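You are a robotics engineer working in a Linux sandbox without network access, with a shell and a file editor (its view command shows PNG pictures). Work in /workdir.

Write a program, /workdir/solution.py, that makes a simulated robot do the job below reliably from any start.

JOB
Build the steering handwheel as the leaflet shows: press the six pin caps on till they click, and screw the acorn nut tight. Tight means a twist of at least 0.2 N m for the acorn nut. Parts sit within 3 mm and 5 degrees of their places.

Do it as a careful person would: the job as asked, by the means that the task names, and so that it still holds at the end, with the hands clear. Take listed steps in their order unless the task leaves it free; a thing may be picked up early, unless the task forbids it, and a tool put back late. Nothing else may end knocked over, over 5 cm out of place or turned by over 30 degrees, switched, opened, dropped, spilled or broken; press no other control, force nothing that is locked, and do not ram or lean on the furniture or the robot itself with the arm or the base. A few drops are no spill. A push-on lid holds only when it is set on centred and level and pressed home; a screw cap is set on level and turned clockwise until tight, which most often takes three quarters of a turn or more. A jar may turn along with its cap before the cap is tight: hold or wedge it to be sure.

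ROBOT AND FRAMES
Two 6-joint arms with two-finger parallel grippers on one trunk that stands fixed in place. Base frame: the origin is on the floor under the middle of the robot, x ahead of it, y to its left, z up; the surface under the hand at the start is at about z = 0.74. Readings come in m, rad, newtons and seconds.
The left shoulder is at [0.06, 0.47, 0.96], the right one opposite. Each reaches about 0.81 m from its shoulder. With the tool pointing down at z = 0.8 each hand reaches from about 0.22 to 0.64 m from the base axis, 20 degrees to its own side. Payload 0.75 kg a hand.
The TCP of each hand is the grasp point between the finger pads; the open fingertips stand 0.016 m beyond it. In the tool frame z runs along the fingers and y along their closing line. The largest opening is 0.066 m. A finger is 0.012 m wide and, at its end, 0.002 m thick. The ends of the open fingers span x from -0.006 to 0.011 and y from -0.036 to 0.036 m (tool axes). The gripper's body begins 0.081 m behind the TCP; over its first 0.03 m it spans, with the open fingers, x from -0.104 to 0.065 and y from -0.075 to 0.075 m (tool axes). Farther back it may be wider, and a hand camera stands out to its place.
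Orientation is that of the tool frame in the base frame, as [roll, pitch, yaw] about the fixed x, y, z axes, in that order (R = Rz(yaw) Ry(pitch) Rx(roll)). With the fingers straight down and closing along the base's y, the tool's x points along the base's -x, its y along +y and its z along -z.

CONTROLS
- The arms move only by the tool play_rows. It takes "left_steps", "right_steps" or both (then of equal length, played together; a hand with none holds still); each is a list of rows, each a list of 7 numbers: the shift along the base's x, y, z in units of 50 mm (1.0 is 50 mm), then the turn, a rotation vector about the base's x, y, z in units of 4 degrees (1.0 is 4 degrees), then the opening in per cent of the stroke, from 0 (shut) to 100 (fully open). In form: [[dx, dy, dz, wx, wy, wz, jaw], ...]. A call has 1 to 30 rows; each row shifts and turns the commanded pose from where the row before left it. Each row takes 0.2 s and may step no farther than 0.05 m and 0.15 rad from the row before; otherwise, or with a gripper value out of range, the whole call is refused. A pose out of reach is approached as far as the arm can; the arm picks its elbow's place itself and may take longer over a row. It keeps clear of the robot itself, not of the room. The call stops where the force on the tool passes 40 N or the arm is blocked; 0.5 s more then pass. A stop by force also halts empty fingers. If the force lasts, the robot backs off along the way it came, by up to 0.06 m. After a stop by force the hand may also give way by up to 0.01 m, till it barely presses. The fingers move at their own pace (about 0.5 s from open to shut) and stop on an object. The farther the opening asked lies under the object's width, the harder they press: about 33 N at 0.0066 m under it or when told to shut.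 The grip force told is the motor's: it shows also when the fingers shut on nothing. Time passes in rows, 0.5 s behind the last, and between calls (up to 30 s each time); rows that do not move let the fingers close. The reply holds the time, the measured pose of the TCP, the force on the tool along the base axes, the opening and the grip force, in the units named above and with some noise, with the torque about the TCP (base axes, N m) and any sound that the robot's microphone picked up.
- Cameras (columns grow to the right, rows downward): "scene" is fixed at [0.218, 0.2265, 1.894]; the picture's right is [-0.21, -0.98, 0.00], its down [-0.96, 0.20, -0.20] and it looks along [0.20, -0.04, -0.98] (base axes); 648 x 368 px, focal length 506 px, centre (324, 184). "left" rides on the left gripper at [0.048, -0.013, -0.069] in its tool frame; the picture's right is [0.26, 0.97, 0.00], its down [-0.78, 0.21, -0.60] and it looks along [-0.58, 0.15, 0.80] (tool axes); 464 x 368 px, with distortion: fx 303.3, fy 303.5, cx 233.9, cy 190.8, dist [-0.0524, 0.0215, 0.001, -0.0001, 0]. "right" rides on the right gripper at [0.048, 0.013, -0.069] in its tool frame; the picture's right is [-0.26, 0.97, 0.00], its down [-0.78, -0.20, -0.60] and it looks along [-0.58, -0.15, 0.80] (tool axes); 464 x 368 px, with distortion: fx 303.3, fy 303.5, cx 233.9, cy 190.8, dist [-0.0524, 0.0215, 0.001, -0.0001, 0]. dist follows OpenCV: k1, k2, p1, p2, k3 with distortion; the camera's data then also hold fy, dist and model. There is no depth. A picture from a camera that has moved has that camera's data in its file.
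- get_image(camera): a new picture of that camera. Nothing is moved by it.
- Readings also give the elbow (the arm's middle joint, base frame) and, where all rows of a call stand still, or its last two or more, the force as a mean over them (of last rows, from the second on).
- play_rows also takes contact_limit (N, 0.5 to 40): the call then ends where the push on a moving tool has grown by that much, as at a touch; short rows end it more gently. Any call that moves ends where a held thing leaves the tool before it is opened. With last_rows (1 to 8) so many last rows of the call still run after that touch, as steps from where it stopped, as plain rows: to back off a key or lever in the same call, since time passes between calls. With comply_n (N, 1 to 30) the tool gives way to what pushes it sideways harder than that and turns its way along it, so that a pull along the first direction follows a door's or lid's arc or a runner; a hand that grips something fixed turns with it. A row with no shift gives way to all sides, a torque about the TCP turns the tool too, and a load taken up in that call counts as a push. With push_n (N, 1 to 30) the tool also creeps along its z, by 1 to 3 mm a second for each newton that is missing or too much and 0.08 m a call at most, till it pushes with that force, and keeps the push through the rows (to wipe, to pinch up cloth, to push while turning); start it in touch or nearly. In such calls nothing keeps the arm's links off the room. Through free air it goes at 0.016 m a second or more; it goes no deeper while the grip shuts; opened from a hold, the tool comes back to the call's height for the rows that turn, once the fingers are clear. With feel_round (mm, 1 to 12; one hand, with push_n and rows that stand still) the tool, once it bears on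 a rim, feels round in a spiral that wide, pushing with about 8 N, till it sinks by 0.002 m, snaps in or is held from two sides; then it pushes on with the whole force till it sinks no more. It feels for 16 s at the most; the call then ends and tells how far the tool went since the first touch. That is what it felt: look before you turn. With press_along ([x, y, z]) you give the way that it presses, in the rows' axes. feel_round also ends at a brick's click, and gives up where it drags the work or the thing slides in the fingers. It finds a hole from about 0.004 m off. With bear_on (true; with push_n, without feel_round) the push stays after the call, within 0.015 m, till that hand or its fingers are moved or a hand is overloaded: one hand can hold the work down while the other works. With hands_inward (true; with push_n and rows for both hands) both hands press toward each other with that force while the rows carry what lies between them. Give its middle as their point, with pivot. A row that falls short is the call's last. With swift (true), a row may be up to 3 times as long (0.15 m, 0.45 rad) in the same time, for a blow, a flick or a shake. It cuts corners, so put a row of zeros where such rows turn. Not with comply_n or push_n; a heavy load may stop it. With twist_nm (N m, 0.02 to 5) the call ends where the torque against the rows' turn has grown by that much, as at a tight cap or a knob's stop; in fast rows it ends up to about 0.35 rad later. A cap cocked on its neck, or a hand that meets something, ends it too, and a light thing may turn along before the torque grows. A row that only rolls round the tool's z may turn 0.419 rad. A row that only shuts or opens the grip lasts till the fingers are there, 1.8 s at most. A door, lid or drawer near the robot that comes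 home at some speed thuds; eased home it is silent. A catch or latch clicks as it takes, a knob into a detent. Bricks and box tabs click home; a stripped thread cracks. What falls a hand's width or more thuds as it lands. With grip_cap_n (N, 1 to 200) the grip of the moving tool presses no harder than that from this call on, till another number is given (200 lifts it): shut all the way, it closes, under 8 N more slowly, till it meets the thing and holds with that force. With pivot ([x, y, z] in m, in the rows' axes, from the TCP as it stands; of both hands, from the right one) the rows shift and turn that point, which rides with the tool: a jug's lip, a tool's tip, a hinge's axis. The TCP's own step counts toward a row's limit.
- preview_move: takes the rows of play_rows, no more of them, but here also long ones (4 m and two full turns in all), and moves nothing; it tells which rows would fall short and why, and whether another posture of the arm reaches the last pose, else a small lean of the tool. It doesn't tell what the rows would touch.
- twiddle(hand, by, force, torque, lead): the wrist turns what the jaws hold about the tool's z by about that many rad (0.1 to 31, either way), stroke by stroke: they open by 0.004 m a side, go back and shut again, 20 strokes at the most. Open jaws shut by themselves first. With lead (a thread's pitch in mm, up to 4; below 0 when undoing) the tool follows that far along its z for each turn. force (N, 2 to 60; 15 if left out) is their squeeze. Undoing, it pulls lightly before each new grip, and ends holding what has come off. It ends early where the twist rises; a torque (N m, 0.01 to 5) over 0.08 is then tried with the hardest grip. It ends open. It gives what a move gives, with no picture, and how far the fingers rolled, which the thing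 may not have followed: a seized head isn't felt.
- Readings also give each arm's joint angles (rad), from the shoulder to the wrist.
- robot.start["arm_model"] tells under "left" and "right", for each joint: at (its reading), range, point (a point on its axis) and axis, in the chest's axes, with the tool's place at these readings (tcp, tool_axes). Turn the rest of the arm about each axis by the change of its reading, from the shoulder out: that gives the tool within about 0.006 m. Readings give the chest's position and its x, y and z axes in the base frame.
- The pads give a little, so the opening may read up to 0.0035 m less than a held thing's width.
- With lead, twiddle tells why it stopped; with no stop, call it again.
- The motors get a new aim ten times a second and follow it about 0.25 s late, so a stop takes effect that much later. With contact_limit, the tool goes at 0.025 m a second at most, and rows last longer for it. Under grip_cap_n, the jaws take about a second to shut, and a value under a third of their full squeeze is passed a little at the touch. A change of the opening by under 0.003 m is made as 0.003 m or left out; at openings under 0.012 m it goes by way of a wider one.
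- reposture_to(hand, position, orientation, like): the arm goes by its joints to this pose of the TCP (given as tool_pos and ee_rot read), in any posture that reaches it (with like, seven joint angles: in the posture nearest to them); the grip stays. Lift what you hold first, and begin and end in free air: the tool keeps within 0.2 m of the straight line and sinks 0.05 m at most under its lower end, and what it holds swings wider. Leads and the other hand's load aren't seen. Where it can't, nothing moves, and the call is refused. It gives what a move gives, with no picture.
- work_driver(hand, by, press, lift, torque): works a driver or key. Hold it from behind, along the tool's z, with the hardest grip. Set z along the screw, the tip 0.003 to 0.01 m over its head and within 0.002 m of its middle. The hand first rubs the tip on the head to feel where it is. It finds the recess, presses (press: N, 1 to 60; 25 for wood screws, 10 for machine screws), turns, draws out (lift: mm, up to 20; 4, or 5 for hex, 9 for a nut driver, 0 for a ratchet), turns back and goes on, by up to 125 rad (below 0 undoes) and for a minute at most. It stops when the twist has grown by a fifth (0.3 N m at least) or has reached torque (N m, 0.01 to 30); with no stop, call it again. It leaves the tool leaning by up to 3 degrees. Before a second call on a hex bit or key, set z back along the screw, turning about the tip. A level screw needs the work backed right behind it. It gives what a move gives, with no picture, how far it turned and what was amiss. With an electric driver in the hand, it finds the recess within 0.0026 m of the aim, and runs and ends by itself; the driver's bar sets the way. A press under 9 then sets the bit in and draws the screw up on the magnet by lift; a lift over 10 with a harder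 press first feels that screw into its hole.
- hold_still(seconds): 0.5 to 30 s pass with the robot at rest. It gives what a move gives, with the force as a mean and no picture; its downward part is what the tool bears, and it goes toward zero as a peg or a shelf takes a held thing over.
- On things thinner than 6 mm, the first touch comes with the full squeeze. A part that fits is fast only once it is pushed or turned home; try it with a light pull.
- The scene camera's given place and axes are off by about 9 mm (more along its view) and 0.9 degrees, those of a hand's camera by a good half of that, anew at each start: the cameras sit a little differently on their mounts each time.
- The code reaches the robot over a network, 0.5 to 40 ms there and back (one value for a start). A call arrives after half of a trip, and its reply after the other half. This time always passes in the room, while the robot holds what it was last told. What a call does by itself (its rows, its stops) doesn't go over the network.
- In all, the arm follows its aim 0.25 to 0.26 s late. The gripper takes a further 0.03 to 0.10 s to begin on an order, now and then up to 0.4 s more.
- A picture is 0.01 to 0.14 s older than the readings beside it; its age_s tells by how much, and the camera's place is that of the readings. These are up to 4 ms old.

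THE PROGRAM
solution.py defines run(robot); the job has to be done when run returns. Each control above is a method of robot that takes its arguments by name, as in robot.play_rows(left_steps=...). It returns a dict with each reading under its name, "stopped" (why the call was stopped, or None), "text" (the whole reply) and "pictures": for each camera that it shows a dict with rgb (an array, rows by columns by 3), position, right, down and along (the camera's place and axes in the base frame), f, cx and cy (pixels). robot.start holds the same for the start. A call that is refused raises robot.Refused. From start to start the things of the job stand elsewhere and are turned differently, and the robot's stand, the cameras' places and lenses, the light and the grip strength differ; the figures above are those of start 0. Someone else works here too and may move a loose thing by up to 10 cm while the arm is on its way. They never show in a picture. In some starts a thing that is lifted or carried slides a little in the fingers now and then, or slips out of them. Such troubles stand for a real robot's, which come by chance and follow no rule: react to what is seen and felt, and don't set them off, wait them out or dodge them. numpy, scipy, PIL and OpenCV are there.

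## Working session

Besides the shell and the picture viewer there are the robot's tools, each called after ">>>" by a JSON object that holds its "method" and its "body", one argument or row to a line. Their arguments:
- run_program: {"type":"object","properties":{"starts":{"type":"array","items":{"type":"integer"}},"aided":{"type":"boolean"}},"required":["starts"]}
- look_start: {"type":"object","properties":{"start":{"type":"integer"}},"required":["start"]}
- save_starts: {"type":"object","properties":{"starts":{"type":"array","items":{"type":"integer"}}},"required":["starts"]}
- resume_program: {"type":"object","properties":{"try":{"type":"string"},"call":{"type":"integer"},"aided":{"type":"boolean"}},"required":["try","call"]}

Start 0 reads:
time: 0.0
left_tool_pos: [0.3067, 0.1753, 1.0641]
left_ee_rot: [3.131, -0.01, 3.14]
left_ft_force: [1.1, -0.1, 0.0]
left_torque: [-0.01, 0.0, 0.0]
left_width: 0.0661
left_gripper_force: 0.1
left_joint angles: [0.873, 0.094, 0.0, 1.44, 0.002, 1.621, 0.871]
left_elbow: [0.1161, 0.403, 1.253]
right_tool_pos: [0.2788, -0.0757, 1.0821]
right_ee_rot: [-3.129, -0.007, -3.138]
right_ft_force: [0.3, -0.6, -0.4]
right_torque: [0.0, 0.0, -0.01]
right_width: 0.0661
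right_gripper_force: 0.0
right_joint angles: [1.065, 0.356, 0.0, 1.009, 0.002, 1.792, 1.059]
right_elbow: [0.138, -0.3301, 1.2202]
chest position: [-0.0, -0.0001, 0.9599]
chest axes: [[1.0, 0.0, 0.0], [0.0, 1.0, 0.0], [0.0, 0.0, 1.0]]
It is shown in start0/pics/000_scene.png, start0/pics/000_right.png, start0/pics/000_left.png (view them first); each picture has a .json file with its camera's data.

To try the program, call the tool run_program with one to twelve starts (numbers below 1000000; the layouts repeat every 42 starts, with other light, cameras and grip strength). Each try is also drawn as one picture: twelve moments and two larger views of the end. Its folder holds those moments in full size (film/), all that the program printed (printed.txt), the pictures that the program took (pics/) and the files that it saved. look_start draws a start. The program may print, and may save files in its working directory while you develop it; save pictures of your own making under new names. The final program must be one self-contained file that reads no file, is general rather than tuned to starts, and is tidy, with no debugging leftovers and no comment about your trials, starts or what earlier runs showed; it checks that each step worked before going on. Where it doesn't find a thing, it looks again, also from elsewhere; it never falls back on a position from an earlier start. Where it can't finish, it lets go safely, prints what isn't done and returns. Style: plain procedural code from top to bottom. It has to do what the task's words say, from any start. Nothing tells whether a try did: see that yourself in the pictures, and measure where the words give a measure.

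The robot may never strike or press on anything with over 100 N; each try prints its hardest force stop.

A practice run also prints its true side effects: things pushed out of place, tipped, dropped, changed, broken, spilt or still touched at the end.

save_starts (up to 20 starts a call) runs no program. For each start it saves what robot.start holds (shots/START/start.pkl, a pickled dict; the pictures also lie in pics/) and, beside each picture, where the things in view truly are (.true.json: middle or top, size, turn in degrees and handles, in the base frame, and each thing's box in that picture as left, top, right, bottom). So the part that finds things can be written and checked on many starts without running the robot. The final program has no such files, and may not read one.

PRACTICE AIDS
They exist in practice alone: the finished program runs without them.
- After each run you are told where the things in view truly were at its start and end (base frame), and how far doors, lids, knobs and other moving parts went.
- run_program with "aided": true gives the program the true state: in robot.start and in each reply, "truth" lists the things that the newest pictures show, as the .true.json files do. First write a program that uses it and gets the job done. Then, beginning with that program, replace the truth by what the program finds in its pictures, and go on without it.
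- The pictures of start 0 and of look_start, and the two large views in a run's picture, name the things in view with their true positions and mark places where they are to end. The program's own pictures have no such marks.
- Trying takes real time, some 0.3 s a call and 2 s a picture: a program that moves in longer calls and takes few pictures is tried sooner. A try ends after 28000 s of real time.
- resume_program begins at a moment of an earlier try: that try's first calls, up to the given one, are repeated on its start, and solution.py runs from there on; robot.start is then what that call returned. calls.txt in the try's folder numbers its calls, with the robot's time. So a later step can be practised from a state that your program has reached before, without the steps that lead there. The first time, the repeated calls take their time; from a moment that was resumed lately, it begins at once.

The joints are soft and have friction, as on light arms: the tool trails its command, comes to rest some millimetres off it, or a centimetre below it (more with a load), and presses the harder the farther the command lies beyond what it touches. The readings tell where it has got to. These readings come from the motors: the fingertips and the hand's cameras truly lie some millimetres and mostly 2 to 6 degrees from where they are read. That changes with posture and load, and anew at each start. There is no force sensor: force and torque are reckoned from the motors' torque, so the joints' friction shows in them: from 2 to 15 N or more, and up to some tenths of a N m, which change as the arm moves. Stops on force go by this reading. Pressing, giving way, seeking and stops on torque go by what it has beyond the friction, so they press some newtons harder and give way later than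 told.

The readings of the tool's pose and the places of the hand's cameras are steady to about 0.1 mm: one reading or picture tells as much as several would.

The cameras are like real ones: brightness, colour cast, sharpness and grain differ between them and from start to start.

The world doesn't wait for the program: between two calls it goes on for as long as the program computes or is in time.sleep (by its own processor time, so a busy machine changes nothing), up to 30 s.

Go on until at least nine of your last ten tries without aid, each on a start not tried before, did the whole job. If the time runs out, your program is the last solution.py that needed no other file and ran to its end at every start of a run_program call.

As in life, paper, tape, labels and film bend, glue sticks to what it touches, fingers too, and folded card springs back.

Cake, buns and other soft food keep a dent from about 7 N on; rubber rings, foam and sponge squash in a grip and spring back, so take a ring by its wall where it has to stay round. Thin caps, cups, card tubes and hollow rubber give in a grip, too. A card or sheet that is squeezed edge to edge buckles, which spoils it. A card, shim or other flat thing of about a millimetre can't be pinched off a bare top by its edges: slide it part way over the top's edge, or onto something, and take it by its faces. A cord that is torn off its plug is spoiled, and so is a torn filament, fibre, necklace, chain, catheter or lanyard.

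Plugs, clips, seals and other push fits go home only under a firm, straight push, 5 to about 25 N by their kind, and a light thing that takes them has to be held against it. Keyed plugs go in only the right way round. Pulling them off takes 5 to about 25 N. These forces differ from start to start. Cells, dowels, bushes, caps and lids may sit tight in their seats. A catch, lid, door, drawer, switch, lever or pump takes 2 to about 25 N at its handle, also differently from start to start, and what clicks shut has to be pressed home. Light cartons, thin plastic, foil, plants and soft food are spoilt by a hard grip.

```bash
cd /workdir; ls -laR . | head -50; cat start0/pics/*.json
```

```text
.:
total 16
drwxr-xr-x  4 agent agent 4096 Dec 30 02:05 .
drwxr-xr-x 22 root  root  4096 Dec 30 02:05 ..
drwxr-xr-x  2 agent agent 4096 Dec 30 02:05 pics
drwxr-xr-x  3 agent agent 4096 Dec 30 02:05 start0

./pics:
total 8
drwxr-xr-x 2 agent agent 4096 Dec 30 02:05 .
drwxr-xr-x 4 agent agent 4096 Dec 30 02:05 ..

./start0:
total 12
drwxr-xr-x 3 agent agent 4096 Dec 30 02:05 .
drwxr-xr-x 4 agent agent 4096 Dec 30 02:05 ..
drwxr-xr-x 2 agent agent 4096 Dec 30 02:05 pics

./start0/pics:
total 844
drwxr-xr-x 2 agent agent   4096 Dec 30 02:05 .
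drwxr-xr-x 3 agent agent   4096 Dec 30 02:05 ..
-rw-r--r-- 1 agent agent    274 Jan  1  1970 000_left.json
-rw-r--r-- 1 agent agent 227505 Jan  1  1970 000_left.png
-rw-r--r-- 1 agent agent    276 Jan  1  1970 000_right.json
-rw-r--r-- 1 agent agent 215134 Jan  1  1970 000_right.png
-rw-r--r-- 1 agent agent    196 Jan  1  1970 000_scene.json
-rw-r--r-- 1 agent agent 396829 Jan  1  1970 000_scene.png
{"position": [0.2596, 0.1619, 1.1339], "right": [-0.2525, 0.9675, 0.0139], "down": [0.783, 0.1958, 0.5905], "along": [0.5685, 0.1599, -0.807], "f": 303.3, "cx": 233.9, "cy": 190.8, "fy": 303.5, "dist": [-0.0524, 0.0215, 0.001, -0.0001, 0], "model": "radial", "age_s": 0.035}{"position": [0.2315, -0.062, 1.1514], "right": [0.2544, 0.967, -0.0136], "down": [0.781, -0.1972, 0.5925], "along": [0.5703, -0.1614, -0.8054], "f": 303.3, "cx": 233.9, "cy": 190.8, "fy": 303.5, "dist": [-0.0524, 0.0215, 0.001, -0.0001, 0], "model": "radial", "age_s": 0.047}{"position": [0.218, 0.2265, 1.894], "right": [-0.2081, -0.9781, 0.0], "down": [-0.9578, 0.2037, -0.2029], "along": [0.1984, -0.0422, -0.9792], "f": 505.5, "cx": 324.0, "cy": 184.0, "age_s": 0.04}
```

View /workdir/start0/pics/000_scene.png

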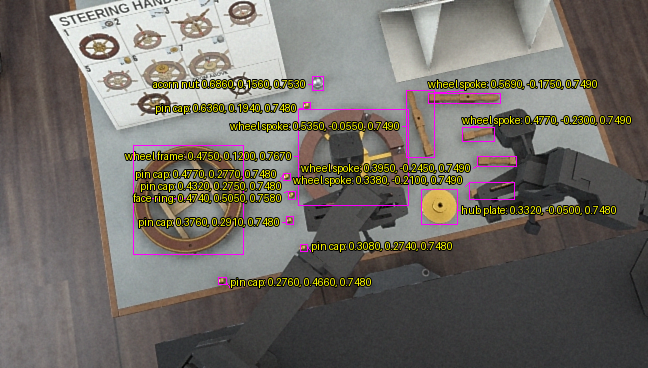

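View /workdir/start0/pics/000_right.png

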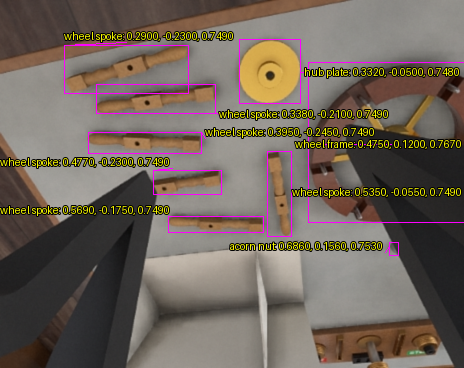

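View /workdir/start0/pics/000_left.png

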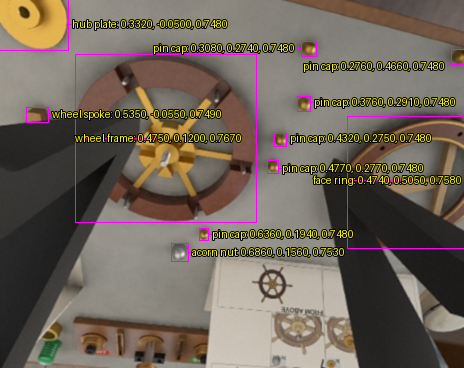

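>>> {"method": "save_starts", "body": {
  "starts": [0,1,2,3,4,5,6,7,8,9,10,11,12,13,14,15,16,17,18,19]
}}

```text
shots/0: start.pkl, pics/000_scene.true.json, pics/000_right.true.json, pics/000_left.true.json
shots/1: start.pkl, pics/000_scene.true.json, pics/000_right.true.json, pics/000_left.true.json
shots/2: start.pkl, pics/000_scene.true.json, pics/000_right.true.json, pics/000_left.true.json
shots/3: start.pkl, pics/000_scene.true.json, pics/000_right.true.json, pics/000_left.true.json
shots/4: start.pkl, pics/000_scene.true.json, pics/000_right.true.json, pics/000_left.true.json
shots/5: start.pkl, pics/000_scene.true.json, pics/000_right.true.json, pics/000_left.true.json
shots/6: start.pkl, pics/000_scene.true.json, pics/000_right.true.json, pics/000_left.true.json
shots/7: start.pkl, pics/000_scene.true.json, pics/000_right.true.json, pics/000_left.true.json
shots/8: start.pkl, pics/000_scene.true.json, pics/000_right.true.json, pics/000_left.true.json
shots/9: start.pkl, pics/000_scene.true.json, pics/000_right.true.json, pics/000_left.true.json
shots/10: start.pkl, pics/000_scene.true.json, pics/000_right.true.json, pics/000_left.true.json
shots/11: start.pkl, pics/000_scene.true.json, pics/000_right.true.json, pics/000_left.true.json
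shots/12: start.pkl, pics/000_scene.true.json, pics/000_right.true.json, pics/000_left.true.json
shots/13: start.pkl, pics/000_scene.true.json, pics/000_right.true.json, pics/000_left.true.json
shots/14: start.pkl, pics/000_scene.true.json, pics/000_right.true.json, pics/000_left.true.json
shots/15: start.pkl, pics/000_scene.true.json, pics/000_right.true.json, pics/000_left.true.json
shots/16: start.pkl, pics/000_scene.true.json, pics/000_right.true.json, pics/000_left.true.json
shots/17: start.pkl, pics/000_scene.true.json, pics/000_right.true.json, pics/000_left.true.json
shots/18: start.pkl, pics/000_scene.true.json, pics/000_right.true.json, pics/000_left.true.json
shots/19: start.pkl, pics/000_scene.true.json, pics/000_right.true.json, pics/000_left.true.json
```

```bash
cd /workdir; ls -R shots | head -40; cat shots/0/pics/*scene*.true.json; nproc; free -g; python3 -c "import cv2, numpy, scipy, sys; print(cv2.__version__, numpy.__version__, scipy.__version__, sys.version)"; pip list 2>/dev/null
```

```text
shots:
0
1
10
11
12
13
14
15
16
17
18
19
2
3
4
5
6
7
8
9

shots/0:
pics
start.pkl

shots/0/pics:
000_left.json
000_left.png
000_left.true.json
000_right.json
000_right.png
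000_right.true.json
000_scene.json
000_scene.png
000_scene.true.json

shots/1:
pics
start.pkl
{"time_s": 0.0, "things": [{"name": "wheel frame", "centre": [0.475, 0.12, 0.767], "size": [0.25, 0.247, 0.054], "yaw": -90.0, "tilt": 0, "foot_top_z": [0.74, 0.793], "box": [298, 109, 408, 205]}, {"name": "wheel spoke", "centre": [0.338, -0.21, 0.749], "size": [0.167, 0.018, 0.018], "yaw": -93.0, "tilt": 0, "foot_top_z": [0.74, 0.758], "box": [469, 182, 514, 199]}, {"name": "wheel spoke", "centre": [0.395, -0.245, 0.749], "size": [0.167, 0.018, 0.018], "yaw": -103.0, "tilt": 0, "foot_top_z": [0.74, 0.758], "box": [477, 156, 516, 166]}, {"name": "wheel spoke", "centre": [0.477, -0.23, 0.749], "size": [0.167, 0.018, 0.018], "yaw": -90.0, "tilt": 0, "foot_top_z": [0.74, 0.758], "box": [462, 127, 494, 141]}, {"name": "wheel spoke", "centre": [0.29, -0.23, 0.749], "size": [0.167, 0.018, 0.018], "yaw": 94.0, "tilt": 0, "foot_top_z": [0.74, 0.758]}, {"name": "wheel spoke", "centre": [0.535, -0.055, 0.749], "size": [0.167, 0.018, 0.018], "yaw": 2.0, "tilt": 0, "foot_top_z": [0.74, 0.758], "box": [406, 90, 434, 157]}, {"name": "wheel spoke", "centre": [0.569, -0.175, 0.749], "size": [0.167, 0.018, 0.018], "yaw": -103.0, "tilt": 0, "foot_top_z": [0.74, 0.758], "box": [428, 93, 500, 103]}, {"name": "face ring", "centre": [0.474, 0.505, 0.758], "size": [0.25, 0.247, 0.008], "yaw": -67.0, "tilt": 0, "foot_top_z": [0.754, 0.762], "box": [133, 145, 243, 254]}, {"name": "hub plate", "centre": [0.332, -0.05, 0.748], "size": [0.08, 0.08, 0.016], "yaw": -90.0, "tilt": 0, "foot_top_z": [0.74, 0.756], "box": [421, 189, 457, 224]}, {"name": "pin cap", "centre": [0.432, 0.275, 0.748], "size": [0.016, 0.016, 0.016], "yaw": 133.0, "tilt": 0, "foot_top_z": [0.74, 0.755], "box": [288, 191, 295, 199]}, {"name":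 "pin cap", "centre": [0.308, 0.274, 0.748], "size": [0.016, 0.016, 0.016], "yaw": 156.0, "tilt": 0, "foot_top_z": [0.74, 0.755], "box": [300, 244, 307, 251]}, {"name": "pin cap", "centre": [0.276, 0.466, 0.748], "size": [0.016, 0.016, 0.016], "yaw": 170.0, "tilt": 0, "foot_top_z": [0.74, 0.755], "box": [218, 277, 226, 284]}, {"name": "pin cap", "centre": [0.636, 0.194, 0.748], "size": [0.016, 0.016, 0.016], "yaw": -97.0, "tilt": 0, "foot_top_z": [0.74, 0.755], "box": [303, 102, 310, 109]}, {"name": "pin cap", "centre": [0.477, 0.277, 0.748], "size": [0.016, 0.016, 0.016], "yaw": -50.0, "tilt": 0, "foot_top_z": [0.74, 0.755], "box": [283, 173, 290, 180]}, {"name": "pin cap", "centre": [0.376, 0.291, 0.748], "size": [0.016, 0.016, 0.016], "yaw": -129.0, "tilt": 0, "foot_top_z": [0.74, 0.755], "box": [286, 216, 293, 224]}, {"name": "acorn nut", "centre": [0.686, 0.156, 0.753], "size": [0.026, 0.03, 0.026], "yaw": -103.0, "tilt": 0, "foot_top_z": [0.74, 0.766], "box": [312, 76, 323, 90]}]}2
               total        used        free      shared  buff/cache   available
Mem:               3           0           3           0           0           3
Swap:              0           0           0
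4.12.0 2.3.5 1.16.1 3.13.15 (main, Aug  5 2026, 12:25:43) [GCC 15.3.0]
```

```bash
cd /workdir; python3 -c "
import pickle, numpy as np
d=pickle.load(open('shots/0/start.pkl','rb'))
for k,v in d.items():
    if k=='pictures':
        for c,p in v.items(): print(c,{a:(b if a!='rgb' else b.shape) for a,b in p.items()})
    else: print(k,v)
"
mkdir -p tmp
python3 -c "
import cv2, numpy as np
im=cv2.imread('/workdir/shots/0/pics/000_scene.png')
cv2.imwrite('/workdir/tmp/s0.png',cv2.resize(im,None,fx=2.5,fy=2.5,interpolation=cv2.INTER_CUBIC))
cv2.imwrite('/workdir/tmp/leaf0.png',cv2.resize(im[0:140,40:290],None,fx=6,fy=6,interpolation=cv2.INTER_CUBIC))
"
```

```text
stopped None
text time: 0.0
left_tool_pos: [0.3067, 0.1753, 1.0641]
left_ee_rot: [3.131, -0.01, 3.14]
left_ft_force: [1.1, -0.1, 0.0]
left_torque: [-0.01, 0.0, 0.0]
left_width: 0.0661
left_gripper_force: 0.1
left_joint angles: [0.873, 0.094, 0.0, 1.44, 0.002, 1.621, 0.871]
left_elbow: [0.1161, 0.403, 1.253]
right_tool_pos: [0.2788, -0.0757, 1.0821]
right_ee_rot: [-3.129, -0.007, -3.138]
right_ft_force: [0.3, -0.6, -0.4]
right_torque: [0.0, 0.0, -0.01]
right_width: 0.0661
right_gripper_force: 0.0
right_joint angles: [1.065, 0.356, 0.0, 1.009, 0.002, 1.792, 1.059]
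right_elbow: [0.138, -0.3301, 1.2202]
chest position: [-0.0, -0.0001, 0.9599]
chest axes: [[1.0, 0.0, 0.0], [0.0, 1.0, 0.0], [0.0, 0.0, 1.0]]
time 0.0
left_tool_pos [0.3067, 0.1753, 1.0641]
left_ee_rot [3.131, -0.01, 3.14]
left_ft_force [1.1, -0.1, 0.0]
left_torque [-0.01, 0.0, 0.0]
left_width 0.0661
left_gripper_force 0.1
left_joint angles [0.873, 0.094, 0.0, 1.44, 0.002, 1.621, 0.871]
left_elbow [0.1161, 0.403, 1.253]
right_tool_pos [0.2788, -0.0757, 1.0821]
right_ee_rot [-3.129, -0.007, -3.138]
right_ft_force [0.3, -0.6, -0.4]
right_torque [0.0, 0.0, -0.01]
right_width 0.0661
right_gripper_force 0.0
right_joint angles [1.065, 0.356, 0.0, 1.009, 0.002, 1.792, 1.059]
right_elbow [0.138, -0.3301, 1.2202]
chest position [-0.0, -0.0001, 0.9599]
chest axes [[1.0, 0.0, 0.0], [0.0, 1.0, 0.0], [0.0, 0.0, 1.0]]
scene {'position': array([0.218 , 0.2265, 1.894 ]), 'right': array([-0.2081, -0.9781,  0.    ]), 'down': array([-0.9578,  0.2037, -0.2029]), 'along': array([ 0.1984, -0.0422, -0.9792]), 'f': 505.5, 'cx': 324.0, 'cy': 184.0, 'age_s': 0.04, 'rgb': (368, 648, 3)}
right {'position': array([ 0.2315, -0.062 ,  1.1514]), 'right': array([ 0.2544,  0.967 , -0.0136]), 'down': array([ 0.781 , -0.1972,  0.5925]), 'along': array([ 0.5703, -0.1614, -0.8054]), 'f': 303.3, 'cx': 233.9, 'cy': 190.8, 'fy': 303.5, 'dist': array([-0.0524,  0.0215,  0.001 , -0.0001,  0.    ]), 'model': 'radial', 'age_s': 0.047, 'rgb': (368, 464, 3)}
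left {'position': array([0.2596, 0.1619, 1.1339]), 'right': array([-0.2525,  0.9675,  0.0139]), 'down': array([0.783 , 0.1958, 0.5905]), 'along': array([ 0.5685,  0.1599, -0.807 ]), 'f': 303.3, 'cx': 233.9, 'cy': 190.8, 'fy': 303.5, 'dist': array([-0.0524,  0.0215,  0.001 , -0.0001,  0.    ]), 'model': 'radial', 'age_s': 0.035, 'rgb': (368, 464, 3)}
arm_model {'left': {'at': [0.87319, 0.09425, 0.00017, 1.44059, 0.00157, 1.62193, 0.87127], 'range': [[-3.05433, 3.05433], [-1.81514, 1.22173], [0.0, 0.0], [0.03491, 3.10669], [-3.05433, 3.05433], [-1.8326, 2.19911], [-3.05433, 3.05433]], 'point': [[0.06, 0.47, -0.048], [0.06, 0.47, 0.0], [0.06, 0.47, 0.0], [0.1162, 0.4029, 0.2931], [0.2446, 0.2497, 0.3002], [0.3088, 0.1732, 0.3038], [0.3077, 0.1743, 0.1991]], 'axis': [[0.0, 0.0, -1.0], [0.7664, 0.6424, 0.0], [0.0, 0.0, 0.0], [0.7664, 0.6424, 0.0], [-0.642, 0.7659, -0.0359], [0.7664, 0.6424, -0.0015], [0.0109, -0.0107, 0.9999]], 'slides': [False, False, False, False, False, False, False], 'tcp': [0.3067, 0.1753, 0.1041], 'tool_axes': [[-0.9999, 0.0012, 0.0102], [0.0013, 0.9999, 0.0107], [-0.0101, 0.0107, -0.9999]]}, 'right': {'at': [1.06395, 0.35587, 0.0, 1.00897, 0.00105, 1.79193, 1.05959], 'range': [[-3.05433, 3.05433], [-1.81514, 1.22173], [0.0, 0.0], [0.03491, 3.10669], [-3.05433, 3.05433], [-1.8326, 2.19911], [-3.05433, 3.05433]], 'point': [[0.06, -0.47, -0.0481], [0.06, -0.47, 0.0], [0.06, -0.47, 0.0], [0.1378, -0.3298, 0.2605], [0.2329, -0.1587, 0.3014], [0.2804, -0.0731, 0.3218], [0.2795, -0.0744, 0.2171]], 'axis': [[0.0, 0.0, 1.0], [-0.8743, 0.4854, 0.0], [0.0, 0.0, 0.0], [-0.8743, 0.4854, 0.0], [0.4752, 0.8558, 0.2045], [-0.8744, 0.4852, 0.0011], [-0.0084, -0.0128, -0.9999]], 'slides': [False, False, False, False, False, False, False], 'tcp': [0.2788, -0.0756, 0.1221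], 'tool_axes': [[-1.0, -0.0038, 0.0076], [-0.0039, 0.9999, -0.0128], [-0.0076, -0.0128, -0.9999]]}}
```

View /workdir/tmp/s0.png

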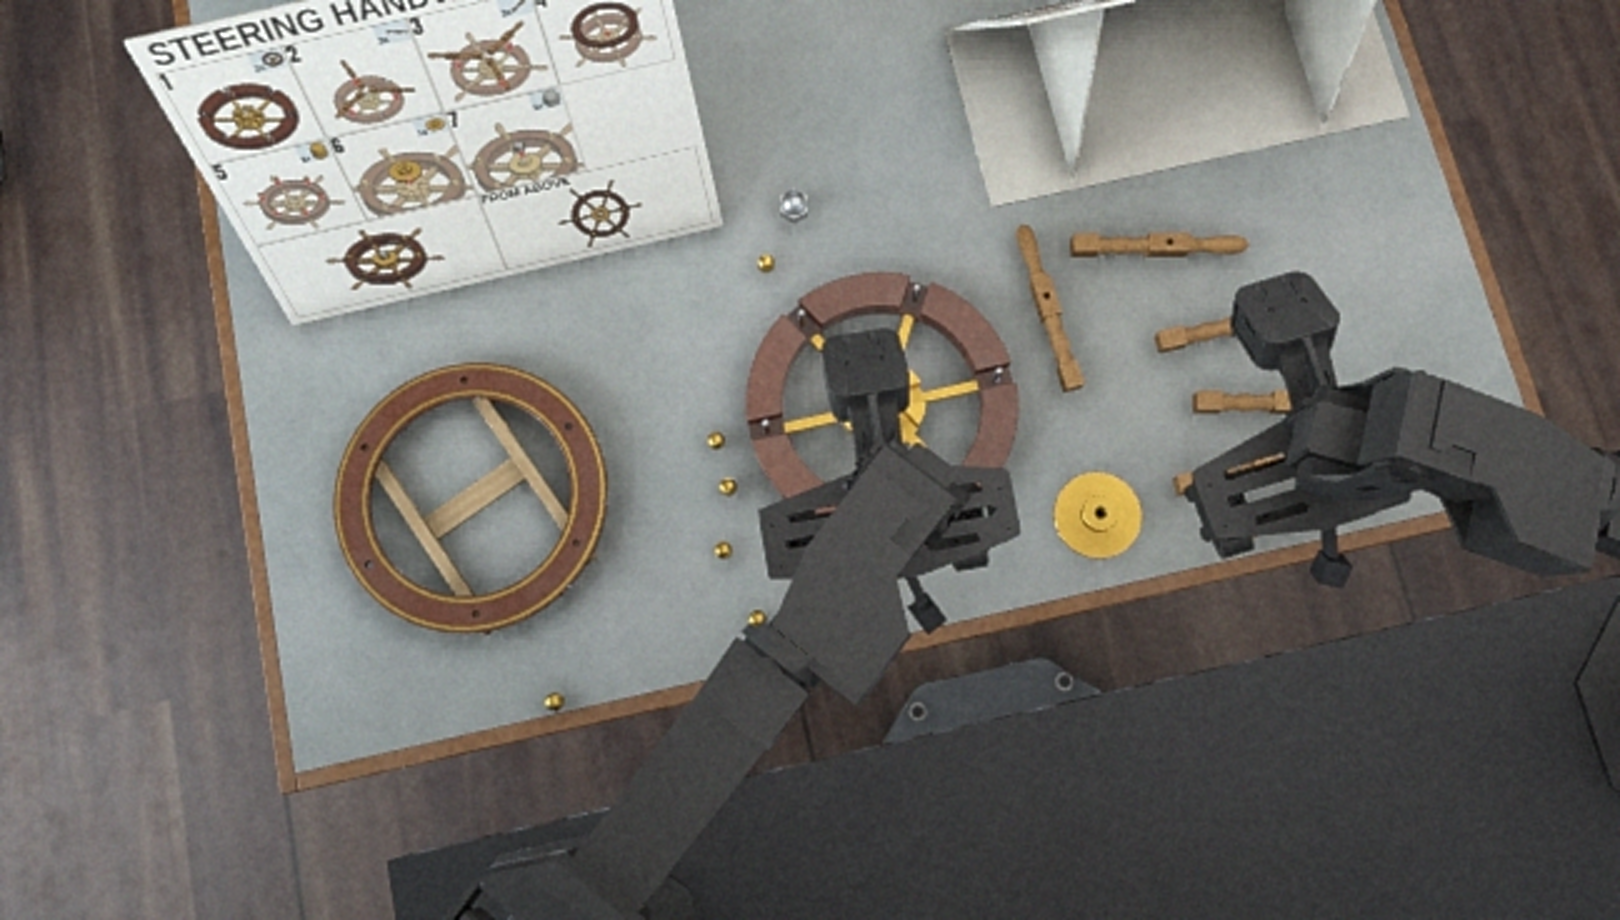

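View /workdir/tmp/leaf0.png

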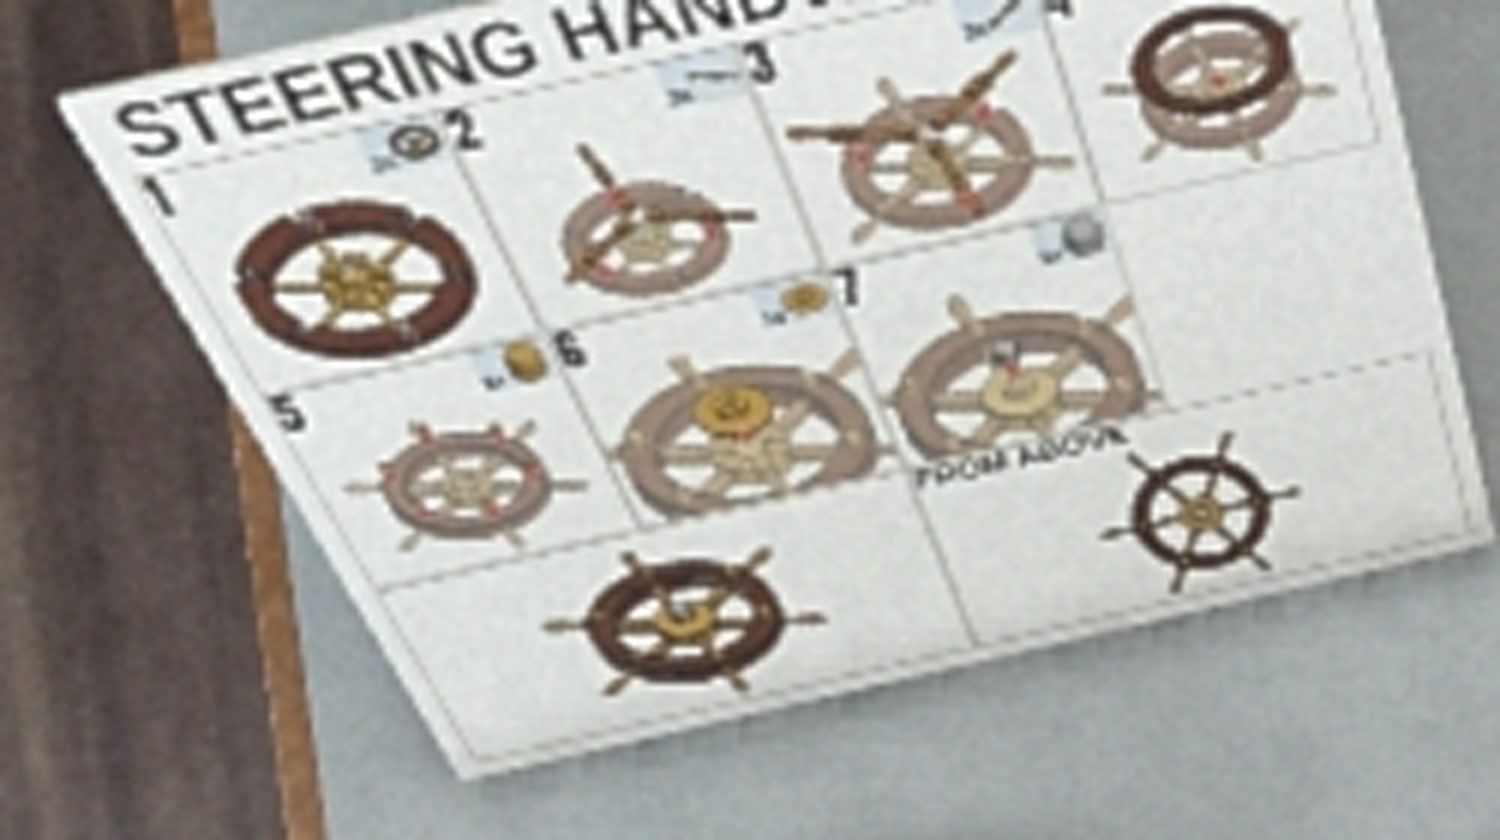

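>>> {"method": "save_starts", "body": {
  "starts": [20,21,22,23,24,25,26,27,28,29,30,31,32,33,34,35,36,37,38,39]
}}

```text
shots/20: start.pkl, pics/000_scene.true.json, pics/000_right.true.json, pics/000_left.true.json
shots/21: start.pkl, pics/000_scene.true.json, pics/000_right.true.json, pics/000_left.true.json
shots/22: start.pkl, pics/000_scene.true.json, pics/000_right.true.json, pics/000_left.true.json
shots/23: start.pkl, pics/000_scene.true.json, pics/000_right.true.json, pics/000_left.true.json
shots/24: start.pkl, pics/000_scene.true.json, pics/000_right.true.json, pics/000_left.true.json
shots/25: start.pkl, pics/000_scene.true.json, pics/000_right.true.json, pics/000_left.true.json
shots/26: start.pkl, pics/000_scene.true.json, pics/000_right.true.json, pics/000_left.true.json
shots/27: start.pkl, pics/000_scene.true.json, pics/000_right.true.json, pics/000_left.true.json
shots/28: start.pkl, pics/000_scene.true.json, pics/000_right.true.json, pics/000_left.true.json
shots/29: start.pkl, pics/000_scene.true.json, pics/000_right.true.json, pics/000_left.true.json
shots/30: start.pkl, pics/000_scene.true.json, pics/000_right.true.json, pics/000_left.true.json
shots/31: start.pkl, pics/000_scene.true.json, pics/000_right.true.json, pics/000_left.true.json
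shots/32: start.pkl, pics/000_scene.true.json, pics/000_right.true.json, pics/000_left.true.json
shots/33: start.pkl, pics/000_scene.true.json, pics/000_right.true.json, pics/000_left.true.json
shots/34: start.pkl, pics/000_scene.true.json, pics/000_right.true.json, pics/000_left.true.json
shots/35: start.pkl, pics/000_scene.true.json, pics/000_right.true.json, pics/000_left.true.json
shots/36: start.pkl, pics/000_scene.true.json, pics/000_right.true.json, pics/000_left.true.json
shots/37: start.pkl, pics/000_scene.true.json, pics/000_right.true.json, pics/000_left.true.json
shots/38: start.pkl, pics/000_scene.true.json, pics/000_right.true.json, pics/000_left.true.json
shots/39: start.pkl, pics/000_scene.true.json, pics/000_right.true.json, pics/000_left.true.json
```

>>> {"method": "save_starts", "body": {
  "starts": [40,41]
}}

```text
shots/40: start.pkl, pics/000_scene.true.json, pics/000_right.true.json, pics/000_left.true.json
shots/41: start.pkl, pics/000_scene.true.json, pics/000_right.true.json, pics/000_left.true.json
```

```bash
cd /workdir; python3 -c "
import cv2, numpy as np
for b in range(4):
    ims=[]
    for i in range(b*12,b*12+12):
        im=cv2.imread(f'shots/{i}/pics/000_scene.png') if i<42 else None
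        if im is None: im=np.zeros((368,648,3),np.uint8)
        cv2.putText(im,str(i),(5,360),0,1,(0,255,255),2)
        ims.append(im)
    cv2.imwrite(f'tmp/m{b}.png',np.vstack([np.hstack(ims[r*3:r*3+3]) for r in range(4)]))
"
```

```text
(no output)
```

View /workdir/tmp/m0.png

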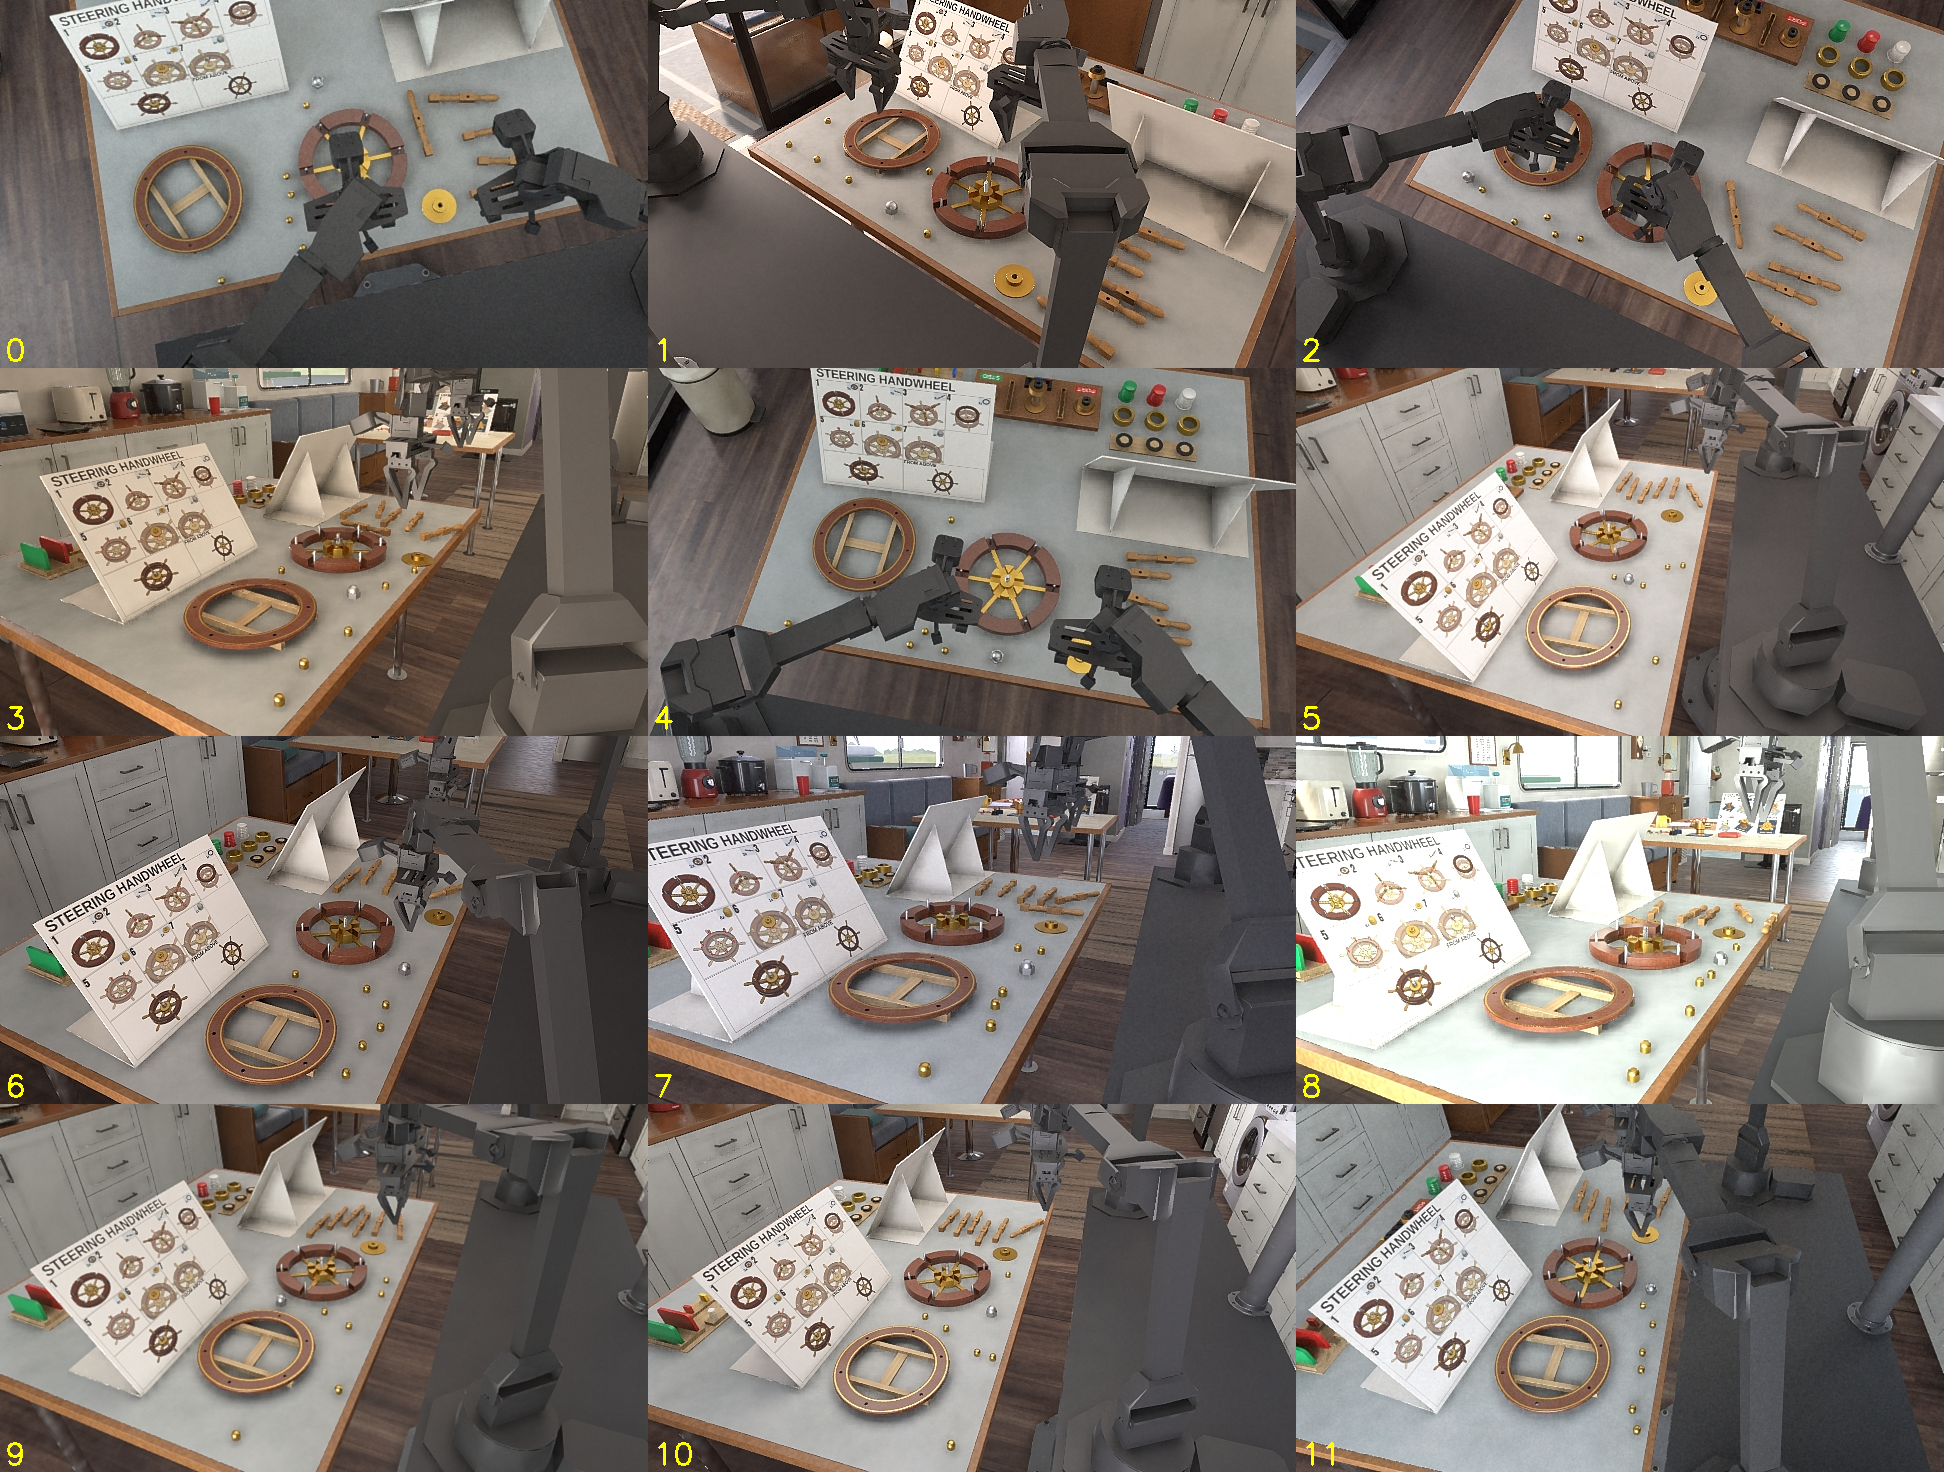

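```bash
cd /workdir; cat > truthlib.py <<'E'
import json, glob, pickle, numpy as np
def truth(i):
    out={}
    for c in ['scene','left','right']:
        for t in json.load(open(f'/workdir/shots/{i}/pics/000_{c}.true.json'))['things']:
            out[(t['name'],tuple(t['centre']))]=t
    return list(out.values())
E
python3 -c "
from truthlib import *
import collections
allp=collections.defaultdict(list)
for i in range(42):
    T=truth(i)
    d=pickle.load(open(f'shots/{i}/start.pkl','rb'))
    for t in T: allp[t['name']].append(t['centre']+[t['yaw']]+t['size'])
    g=lambda n:[t for t in T if t['name']==n]
    s=' '.join('%s(%.3f,%.3f,%.3f,%d)'%(n[:7],*t['centre'],t['yaw']) for n in ['wheel frame','face ring','hub plate','acorn nut'] for t in g(n))
    print(i,len(T),s, 'sh',np.round(d['arm_model']['left']['point'][1],2), np.round(d['chest position'],3))
for n,v in allp.items():
    v=np.array(v); print(n,len(v),v.min(0),v.max(0))
"
```

```text
0 16 wheel f(0.475,0.120,0.767,-90) face ri(0.474,0.505,0.758,-67) hub pla(0.332,-0.050,0.748,-90) acorn n(0.686,0.156,0.753,-103) sh [0.06 0.47 0.  ] [-0.   -0.    0.96]
1 16 wheel f(0.475,-0.080,0.767,-90) face ri(0.496,0.237,0.758,-89) hub pla(0.322,-0.262,0.748,-91) acorn n(0.315,0.066,0.753,-111) sh [0.06 0.47 0.  ] [0.   0.   0.96]
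2 16 wheel f(0.473,-0.041,0.767,-96) face ri(0.490,0.255,0.758,-90) hub pla(0.312,-0.241,0.748,-97) acorn n(0.327,0.378,0.753,39) sh [0.06 0.47 0.  ] [-0.    0.    0.96]
3 16 wheel f(0.590,-0.100,0.767,-92) face ri(0.580,0.260,0.758,-90) hub pla(0.396,-0.159,0.748,1) acorn n(0.450,0.088,0.753,105) sh [0.06 0.47 0.  ] [0.   0.   0.96]
4 16 wheel f(0.525,-0.030,0.767,-90) face ri(0.564,0.325,0.758,-92) hub pla(0.385,-0.218,0.748,-86) acorn n(0.349,-0.034,0.753,-38) sh [0.06 0.47 0.  ] [-0.   -0.    0.96]
5 16 wheel f(0.552,0.022,0.767,179) face ri(0.505,0.395,0.758,-86) hub pla(0.378,-0.164,0.748,174) acorn n(0.434,0.202,0.753,-86) sh [0.06 0.47 0.  ] [-0.   -0.    0.96]
6 16 wheel f(0.556,-0.130,0.767,-88) face ri(0.549,0.243,0.758,-86) hub pla(0.358,-0.313,0.748,-93) acorn n(0.375,-0.054,0.753,142) sh [0.06 0.47 0.  ] [ 0.   -0.    0.96]
7 16 wheel f(0.602,-0.131,0.767,90) face ri(0.540,0.205,0.758,-90) hub pla(0.382,-0.219,0.748,172) acorn n(0.366,0.042,0.753,-18) sh [0.06 0.47 0.  ] [ 0.   -0.    0.96]
8 16 wheel f(0.530,-0.040,0.767,-88) face ri(0.546,0.284,0.758,-92) hub pla(0.393,-0.239,0.748,82) acorn n(0.356,-0.034,0.753,173) sh [0.06 0.47 0.  ] [ 0.   -0.    0.96]
9 16 wheel f(0.525,0.020,0.767,-90) face ri(0.540,0.355,0.758,-90) hub pla(0.433,-0.168,0.748,-87) acorn n(0.570,0.179,0.753,21) sh [0.06 0.47 0.  ] [ 0.   -0.    0.96]
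10 16 wheel f(0.535,-0.023,0.767,-91) face ri(0.539,0.334,0.758,-92) hub pla(0.405,-0.206,0.748,-92) acorn n(0.376,0.089,0.753,85) sh [0.06 0.47 0.  ] [-0.   -0.    0.96]
11 16 wheel f(0.437,-0.102,0.767,-90) face ri(0.444,0.191,0.758,-89) hub pla(0.322,-0.297,0.748,-96) acorn n(0.269,-0.073,0.753,-154) sh [0.06 0.47 0.  ] [ 0.   -0.    0.96]
12 16 wheel f(0.475,-0.180,0.767,-90) face ri(0.490,0.155,0.758,-90) hub pla(0.309,-0.368,0.748,-90) acorn n(0.643,-0.117,0.753,9) sh [0.06 0.47 0.  ] [-0.   -0.    0.96]
13 16 wheel f(0.481,-0.017,0.767,-89) face ri(0.496,0.304,0.758,-93) hub pla(0.356,-0.228,0.748,-138) acorn n(0.306,0.307,0.753,-164) sh [0.06 0.47 0.  ] [-0.   -0.    0.96]
14 16 wheel f(0.540,-0.119,0.767,-90) face ri(0.527,0.232,0.758,-90) hub pla(0.363,-0.339,0.748,-82) acorn n(0.368,-0.153,0.753,179) sh [0.06 0.47 0.  ] [0.   0.   0.96]
15 16 wheel f(0.493,-0.014,0.767,-87) face ri(0.504,0.269,0.758,-90) hub pla(0.329,-0.232,0.748,-178) acorn n(0.345,0.201,0.753,81) sh [0.06 0.47 0.  ] [0.   0.   0.96]
16 16 wheel f(0.590,-0.126,0.767,87) face ri(0.461,0.212,0.758,-90) hub pla(0.313,-0.310,0.748,-98) acorn n(0.277,0.138,0.753,169) sh [0.06 0.47 0.  ] [0.   0.   0.96]
17 16 wheel f(0.547,-0.044,0.767,-92) face ri(0.532,0.242,0.758,-90) hub pla(0.499,-0.264,0.748,-94) acorn n(0.395,-0.223,0.753,-48) sh [0.06 0.47 0.  ] [0.   0.   0.96]
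18 16 wheel f(0.477,-0.198,0.767,-89) face ri(0.481,0.189,0.758,-105) hub pla(0.293,-0.306,0.748,88) acorn n(0.298,-0.183,0.753,-106) sh [0.06 0.47 0.  ] [-0.   -0.    0.96]
19 16 wheel f(0.428,-0.017,0.767,-91) face ri(0.447,0.323,0.758,-90) hub pla(0.261,-0.206,0.748,98) acorn n(0.391,-0.185,0.753,-107) sh [0.06 0.47 0.  ] [ 0.   -0.    0.96]
20 16 wheel f(0.448,-0.131,0.767,-90) face ri(0.479,0.232,0.758,-87) hub pla(0.394,-0.315,0.748,-5) acorn n(0.269,-0.079,0.753,-179) sh [0.06 0.47 0.  ] [-0.   -0.    0.96]
21 16 wheel f(0.551,-0.081,0.767,-180) face ri(0.509,0.264,0.758,-90) hub pla(0.349,-0.153,0.748,-82) acorn n(0.473,0.096,0.753,-100) sh [0.06 0.47 0.  ] [-0.   -0.    0.96]
22 16 wheel f(0.525,0.020,0.767,-90) face ri(0.563,0.392,0.758,-95) hub pla(0.501,-0.164,0.748,-95) acorn n(0.446,0.190,0.753,149) sh [0.06 0.47 0.  ] [-0.   -0.    0.96]
23 16 wheel f(0.497,-0.027,0.767,-90) face ri(0.469,0.287,0.758,-89) hub pla(0.380,-0.207,0.748,-92) acorn n(0.369,0.506,0.753,-158) sh [0.06 0.47 0.  ] [-0.   -0.    0.96]
24 16 wheel f(0.525,-0.080,0.767,-90) face ri(0.547,0.268,0.758,-89) hub pla(0.382,-0.250,0.748,-90) acorn n(0.366,-0.088,0.753,-4) sh [0.06 0.47 0.  ] [ 0.   -0.    0.96]
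25 16 wheel f(0.527,-0.026,0.767,89) face ri(0.460,0.319,0.758,-96) hub pla(0.276,-0.252,0.748,-156) acorn n(0.286,0.254,0.753,89) sh [0.06 0.47 0.  ] [ 0.   -0.    0.96]
26 16 wheel f(0.485,-0.122,0.767,-86) face ri(0.562,0.226,0.758,-93) hub pla(0.375,-0.311,0.748,-95) acorn n(0.338,0.148,0.753,-172) sh [0.06 0.47 0.  ] [0.   0.   0.96]
27 16 wheel f(0.595,-0.041,0.767,-91) face ri(0.426,0.324,0.758,-89) hub pla(0.399,-0.140,0.748,-110) acorn n(0.420,0.116,0.753,4) sh [0.06 0.47 0.  ] [0.   0.   0.96]
28 16 wheel f(0.525,-0.030,0.767,-90) face ri(0.540,0.305,0.758,-90) hub pla(0.380,-0.215,0.748,-93) acorn n(0.328,0.010,0.753,129) sh [0.06 0.47 0.  ] [-0.    0.    0.96]
29 16 wheel f(0.473,-0.111,0.767,-85) face ri(0.470,0.233,0.758,-94) hub pla(0.332,-0.316,0.748,-88) acorn n(0.301,-0.011,0.753,12) sh [0.06 0.47 0.  ] [-0.    0.    0.96]
30 16 wheel f(0.510,-0.180,0.767,-91) face ri(0.499,0.159,0.758,-94) hub pla(0.343,-0.402,0.748,-115) acorn n(0.305,0.067,0.753,-178) sh [0.06 0.47 0.  ] [ 0.   -0.    0.96]
31 16 wheel f(0.475,-0.080,0.767,-90) face ri(0.493,0.294,0.758,-87) hub pla(0.309,-0.252,0.748,-92) acorn n(0.301,-0.121,0.753,-140) sh [0.06 0.47 0.  ] [0.   0.   0.96]
32 16 wheel f(0.538,-0.023,0.767,-88) face ri(0.535,0.262,0.758,-91) hub pla(0.398,-0.210,0.748,-95) acorn n(0.374,0.085,0.753,-67) sh [0.06 0.47 0.  ] [-0.   -0.    0.96]
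33 16 wheel f(0.519,0.030,0.767,-90) face ri(0.518,0.353,0.758,-87) hub pla(0.313,-0.170,0.748,-94) acorn n(0.334,0.016,0.753,83) sh [0.06 0.47 0.  ] [-0.   -0.    0.96]
34 16 wheel f(0.525,-0.030,0.767,-90) face ri(0.540,0.305,0.758,-90) hub pla(0.501,-0.218,0.748,-85) acorn n(0.301,0.086,0.753,-157) sh [0.06 0.47 0.  ] [0.   0.   0.96]
35 16 wheel f(0.529,-0.023,0.767,-1) face ri(0.457,0.302,0.758,-93) hub pla(0.264,-0.198,0.748,-85) acorn n(0.292,0.322,0.753,97) sh [0.06 0.47 0.  ] [-0.    0.    0.96]
36 16 wheel f(0.517,-0.071,0.767,-85) face ri(0.544,0.285,0.758,-94) hub pla(0.378,-0.281,0.748,-63) acorn n(0.557,-0.269,0.753,149) sh [0.06 0.47 0.  ] [-0.   -0.    0.96]
37 16 wheel f(0.559,-0.032,0.767,-89) face ri(0.562,0.313,0.758,-88) hub pla(0.361,-0.168,0.748,-89) acorn n(0.544,0.141,0.753,-25) sh [0.06 0.47 0.  ] [0.   0.   0.96]
38 16 wheel f(0.475,-0.080,0.767,-90) face ri(0.492,0.274,0.758,-88) hub pla(0.330,-0.253,0.748,-87) acorn n(0.308,-0.162,0.753,169) sh [0.06 0.47 0.  ] [ 0.   -0.    0.96]
39 16 wheel f(0.575,-0.030,0.767,-90) face ri(0.587,0.309,0.758,-91) hub pla(0.444,-0.201,0.748,-90) acorn n(0.395,0.061,0.753,97) sh [0.06 0.47 0.  ] [-0.   -0.    0.96]
40 16 wheel f(0.525,-0.030,0.767,-90) face ri(0.533,0.285,0.758,-92) hub pla(0.363,-0.218,0.748,-85) acorn n(0.338,-0.120,0.753,38) sh [0.06 0.47 0.  ] [ 0.   -0.    0.96]
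41 16 wheel f(0.524,-0.126,0.767,-89) face ri(0.557,0.225,0.758,-95) hub pla(0.364,-0.321,0.748,-85) acorn n(0.355,0.248,0.753,140) sh [0.06 0.47 0.  ] [-0.    0.    0.96]
wheel frame 42 [ 4.28e-01 -1.98e-01  7.67e-01 -1.80e+02  2.50e-01  2.47e-01  5.40e-02] [6.02e-01 1.20e-01 7.67e-01 1.79e+02 2.50e-01 2.47e-01 5.40e-02]
wheel spoke 252 [ 2.47e-01 -6.46e-01  7.49e-01 -1.78e+02  1.67e-01  1.80e-02  1.80e-02] [ 7.05e-01 -5.50e-02  7.49e-01  1.72e+02  1.67e-01  1.80e-02  1.80e-02]
face ring 42 [ 4.26e-01  1.55e-01  7.58e-01 -1.05e+02  2.50e-01  2.47e-01  8.00e-03] [ 5.87e-01  5.05e-01  7.58e-01 -6.70e+01  2.50e-01  2.47e-01  8.00e-03]
hub plate 42 [ 2.61e-01 -4.02e-01  7.48e-01 -1.78e+02  8.00e-02  8.00e-02  1.60e-02] [ 5.01e-01 -5.00e-02  7.48e-01  1.74e+02  8.00e-02  8.00e-02  1.60e-02]
pin cap 247 [ 2.24e-01 -1.98e-01  7.48e-01 -1.80e+02  1.60e-02  1.60e-02  1.60e-02] [6.68e-01 5.57e-01 7.48e-01 1.79e+02 1.60e-02 1.60e-02 1.60e-02]
acorn nut 42 [ 2.69e-01 -2.69e-01  7.53e-01 -1.79e+02  2.60e-02  3.00e-02  2.60e-02] [6.86e-01 5.06e-01 7.53e-01 1.79e+02 2.60e-02 3.00e-02 2.60e-02]
ring rest 5 [ 4.70e-01  1.89e-01  7.47e-01 -1.05e+02  1.22e-01  2.24e-01  1.40e-02] [ 5.32e-01  2.94e-01  7.47e-01 -8.70e+01  1.22e-01  2.24e-01  1.40e-02]
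```

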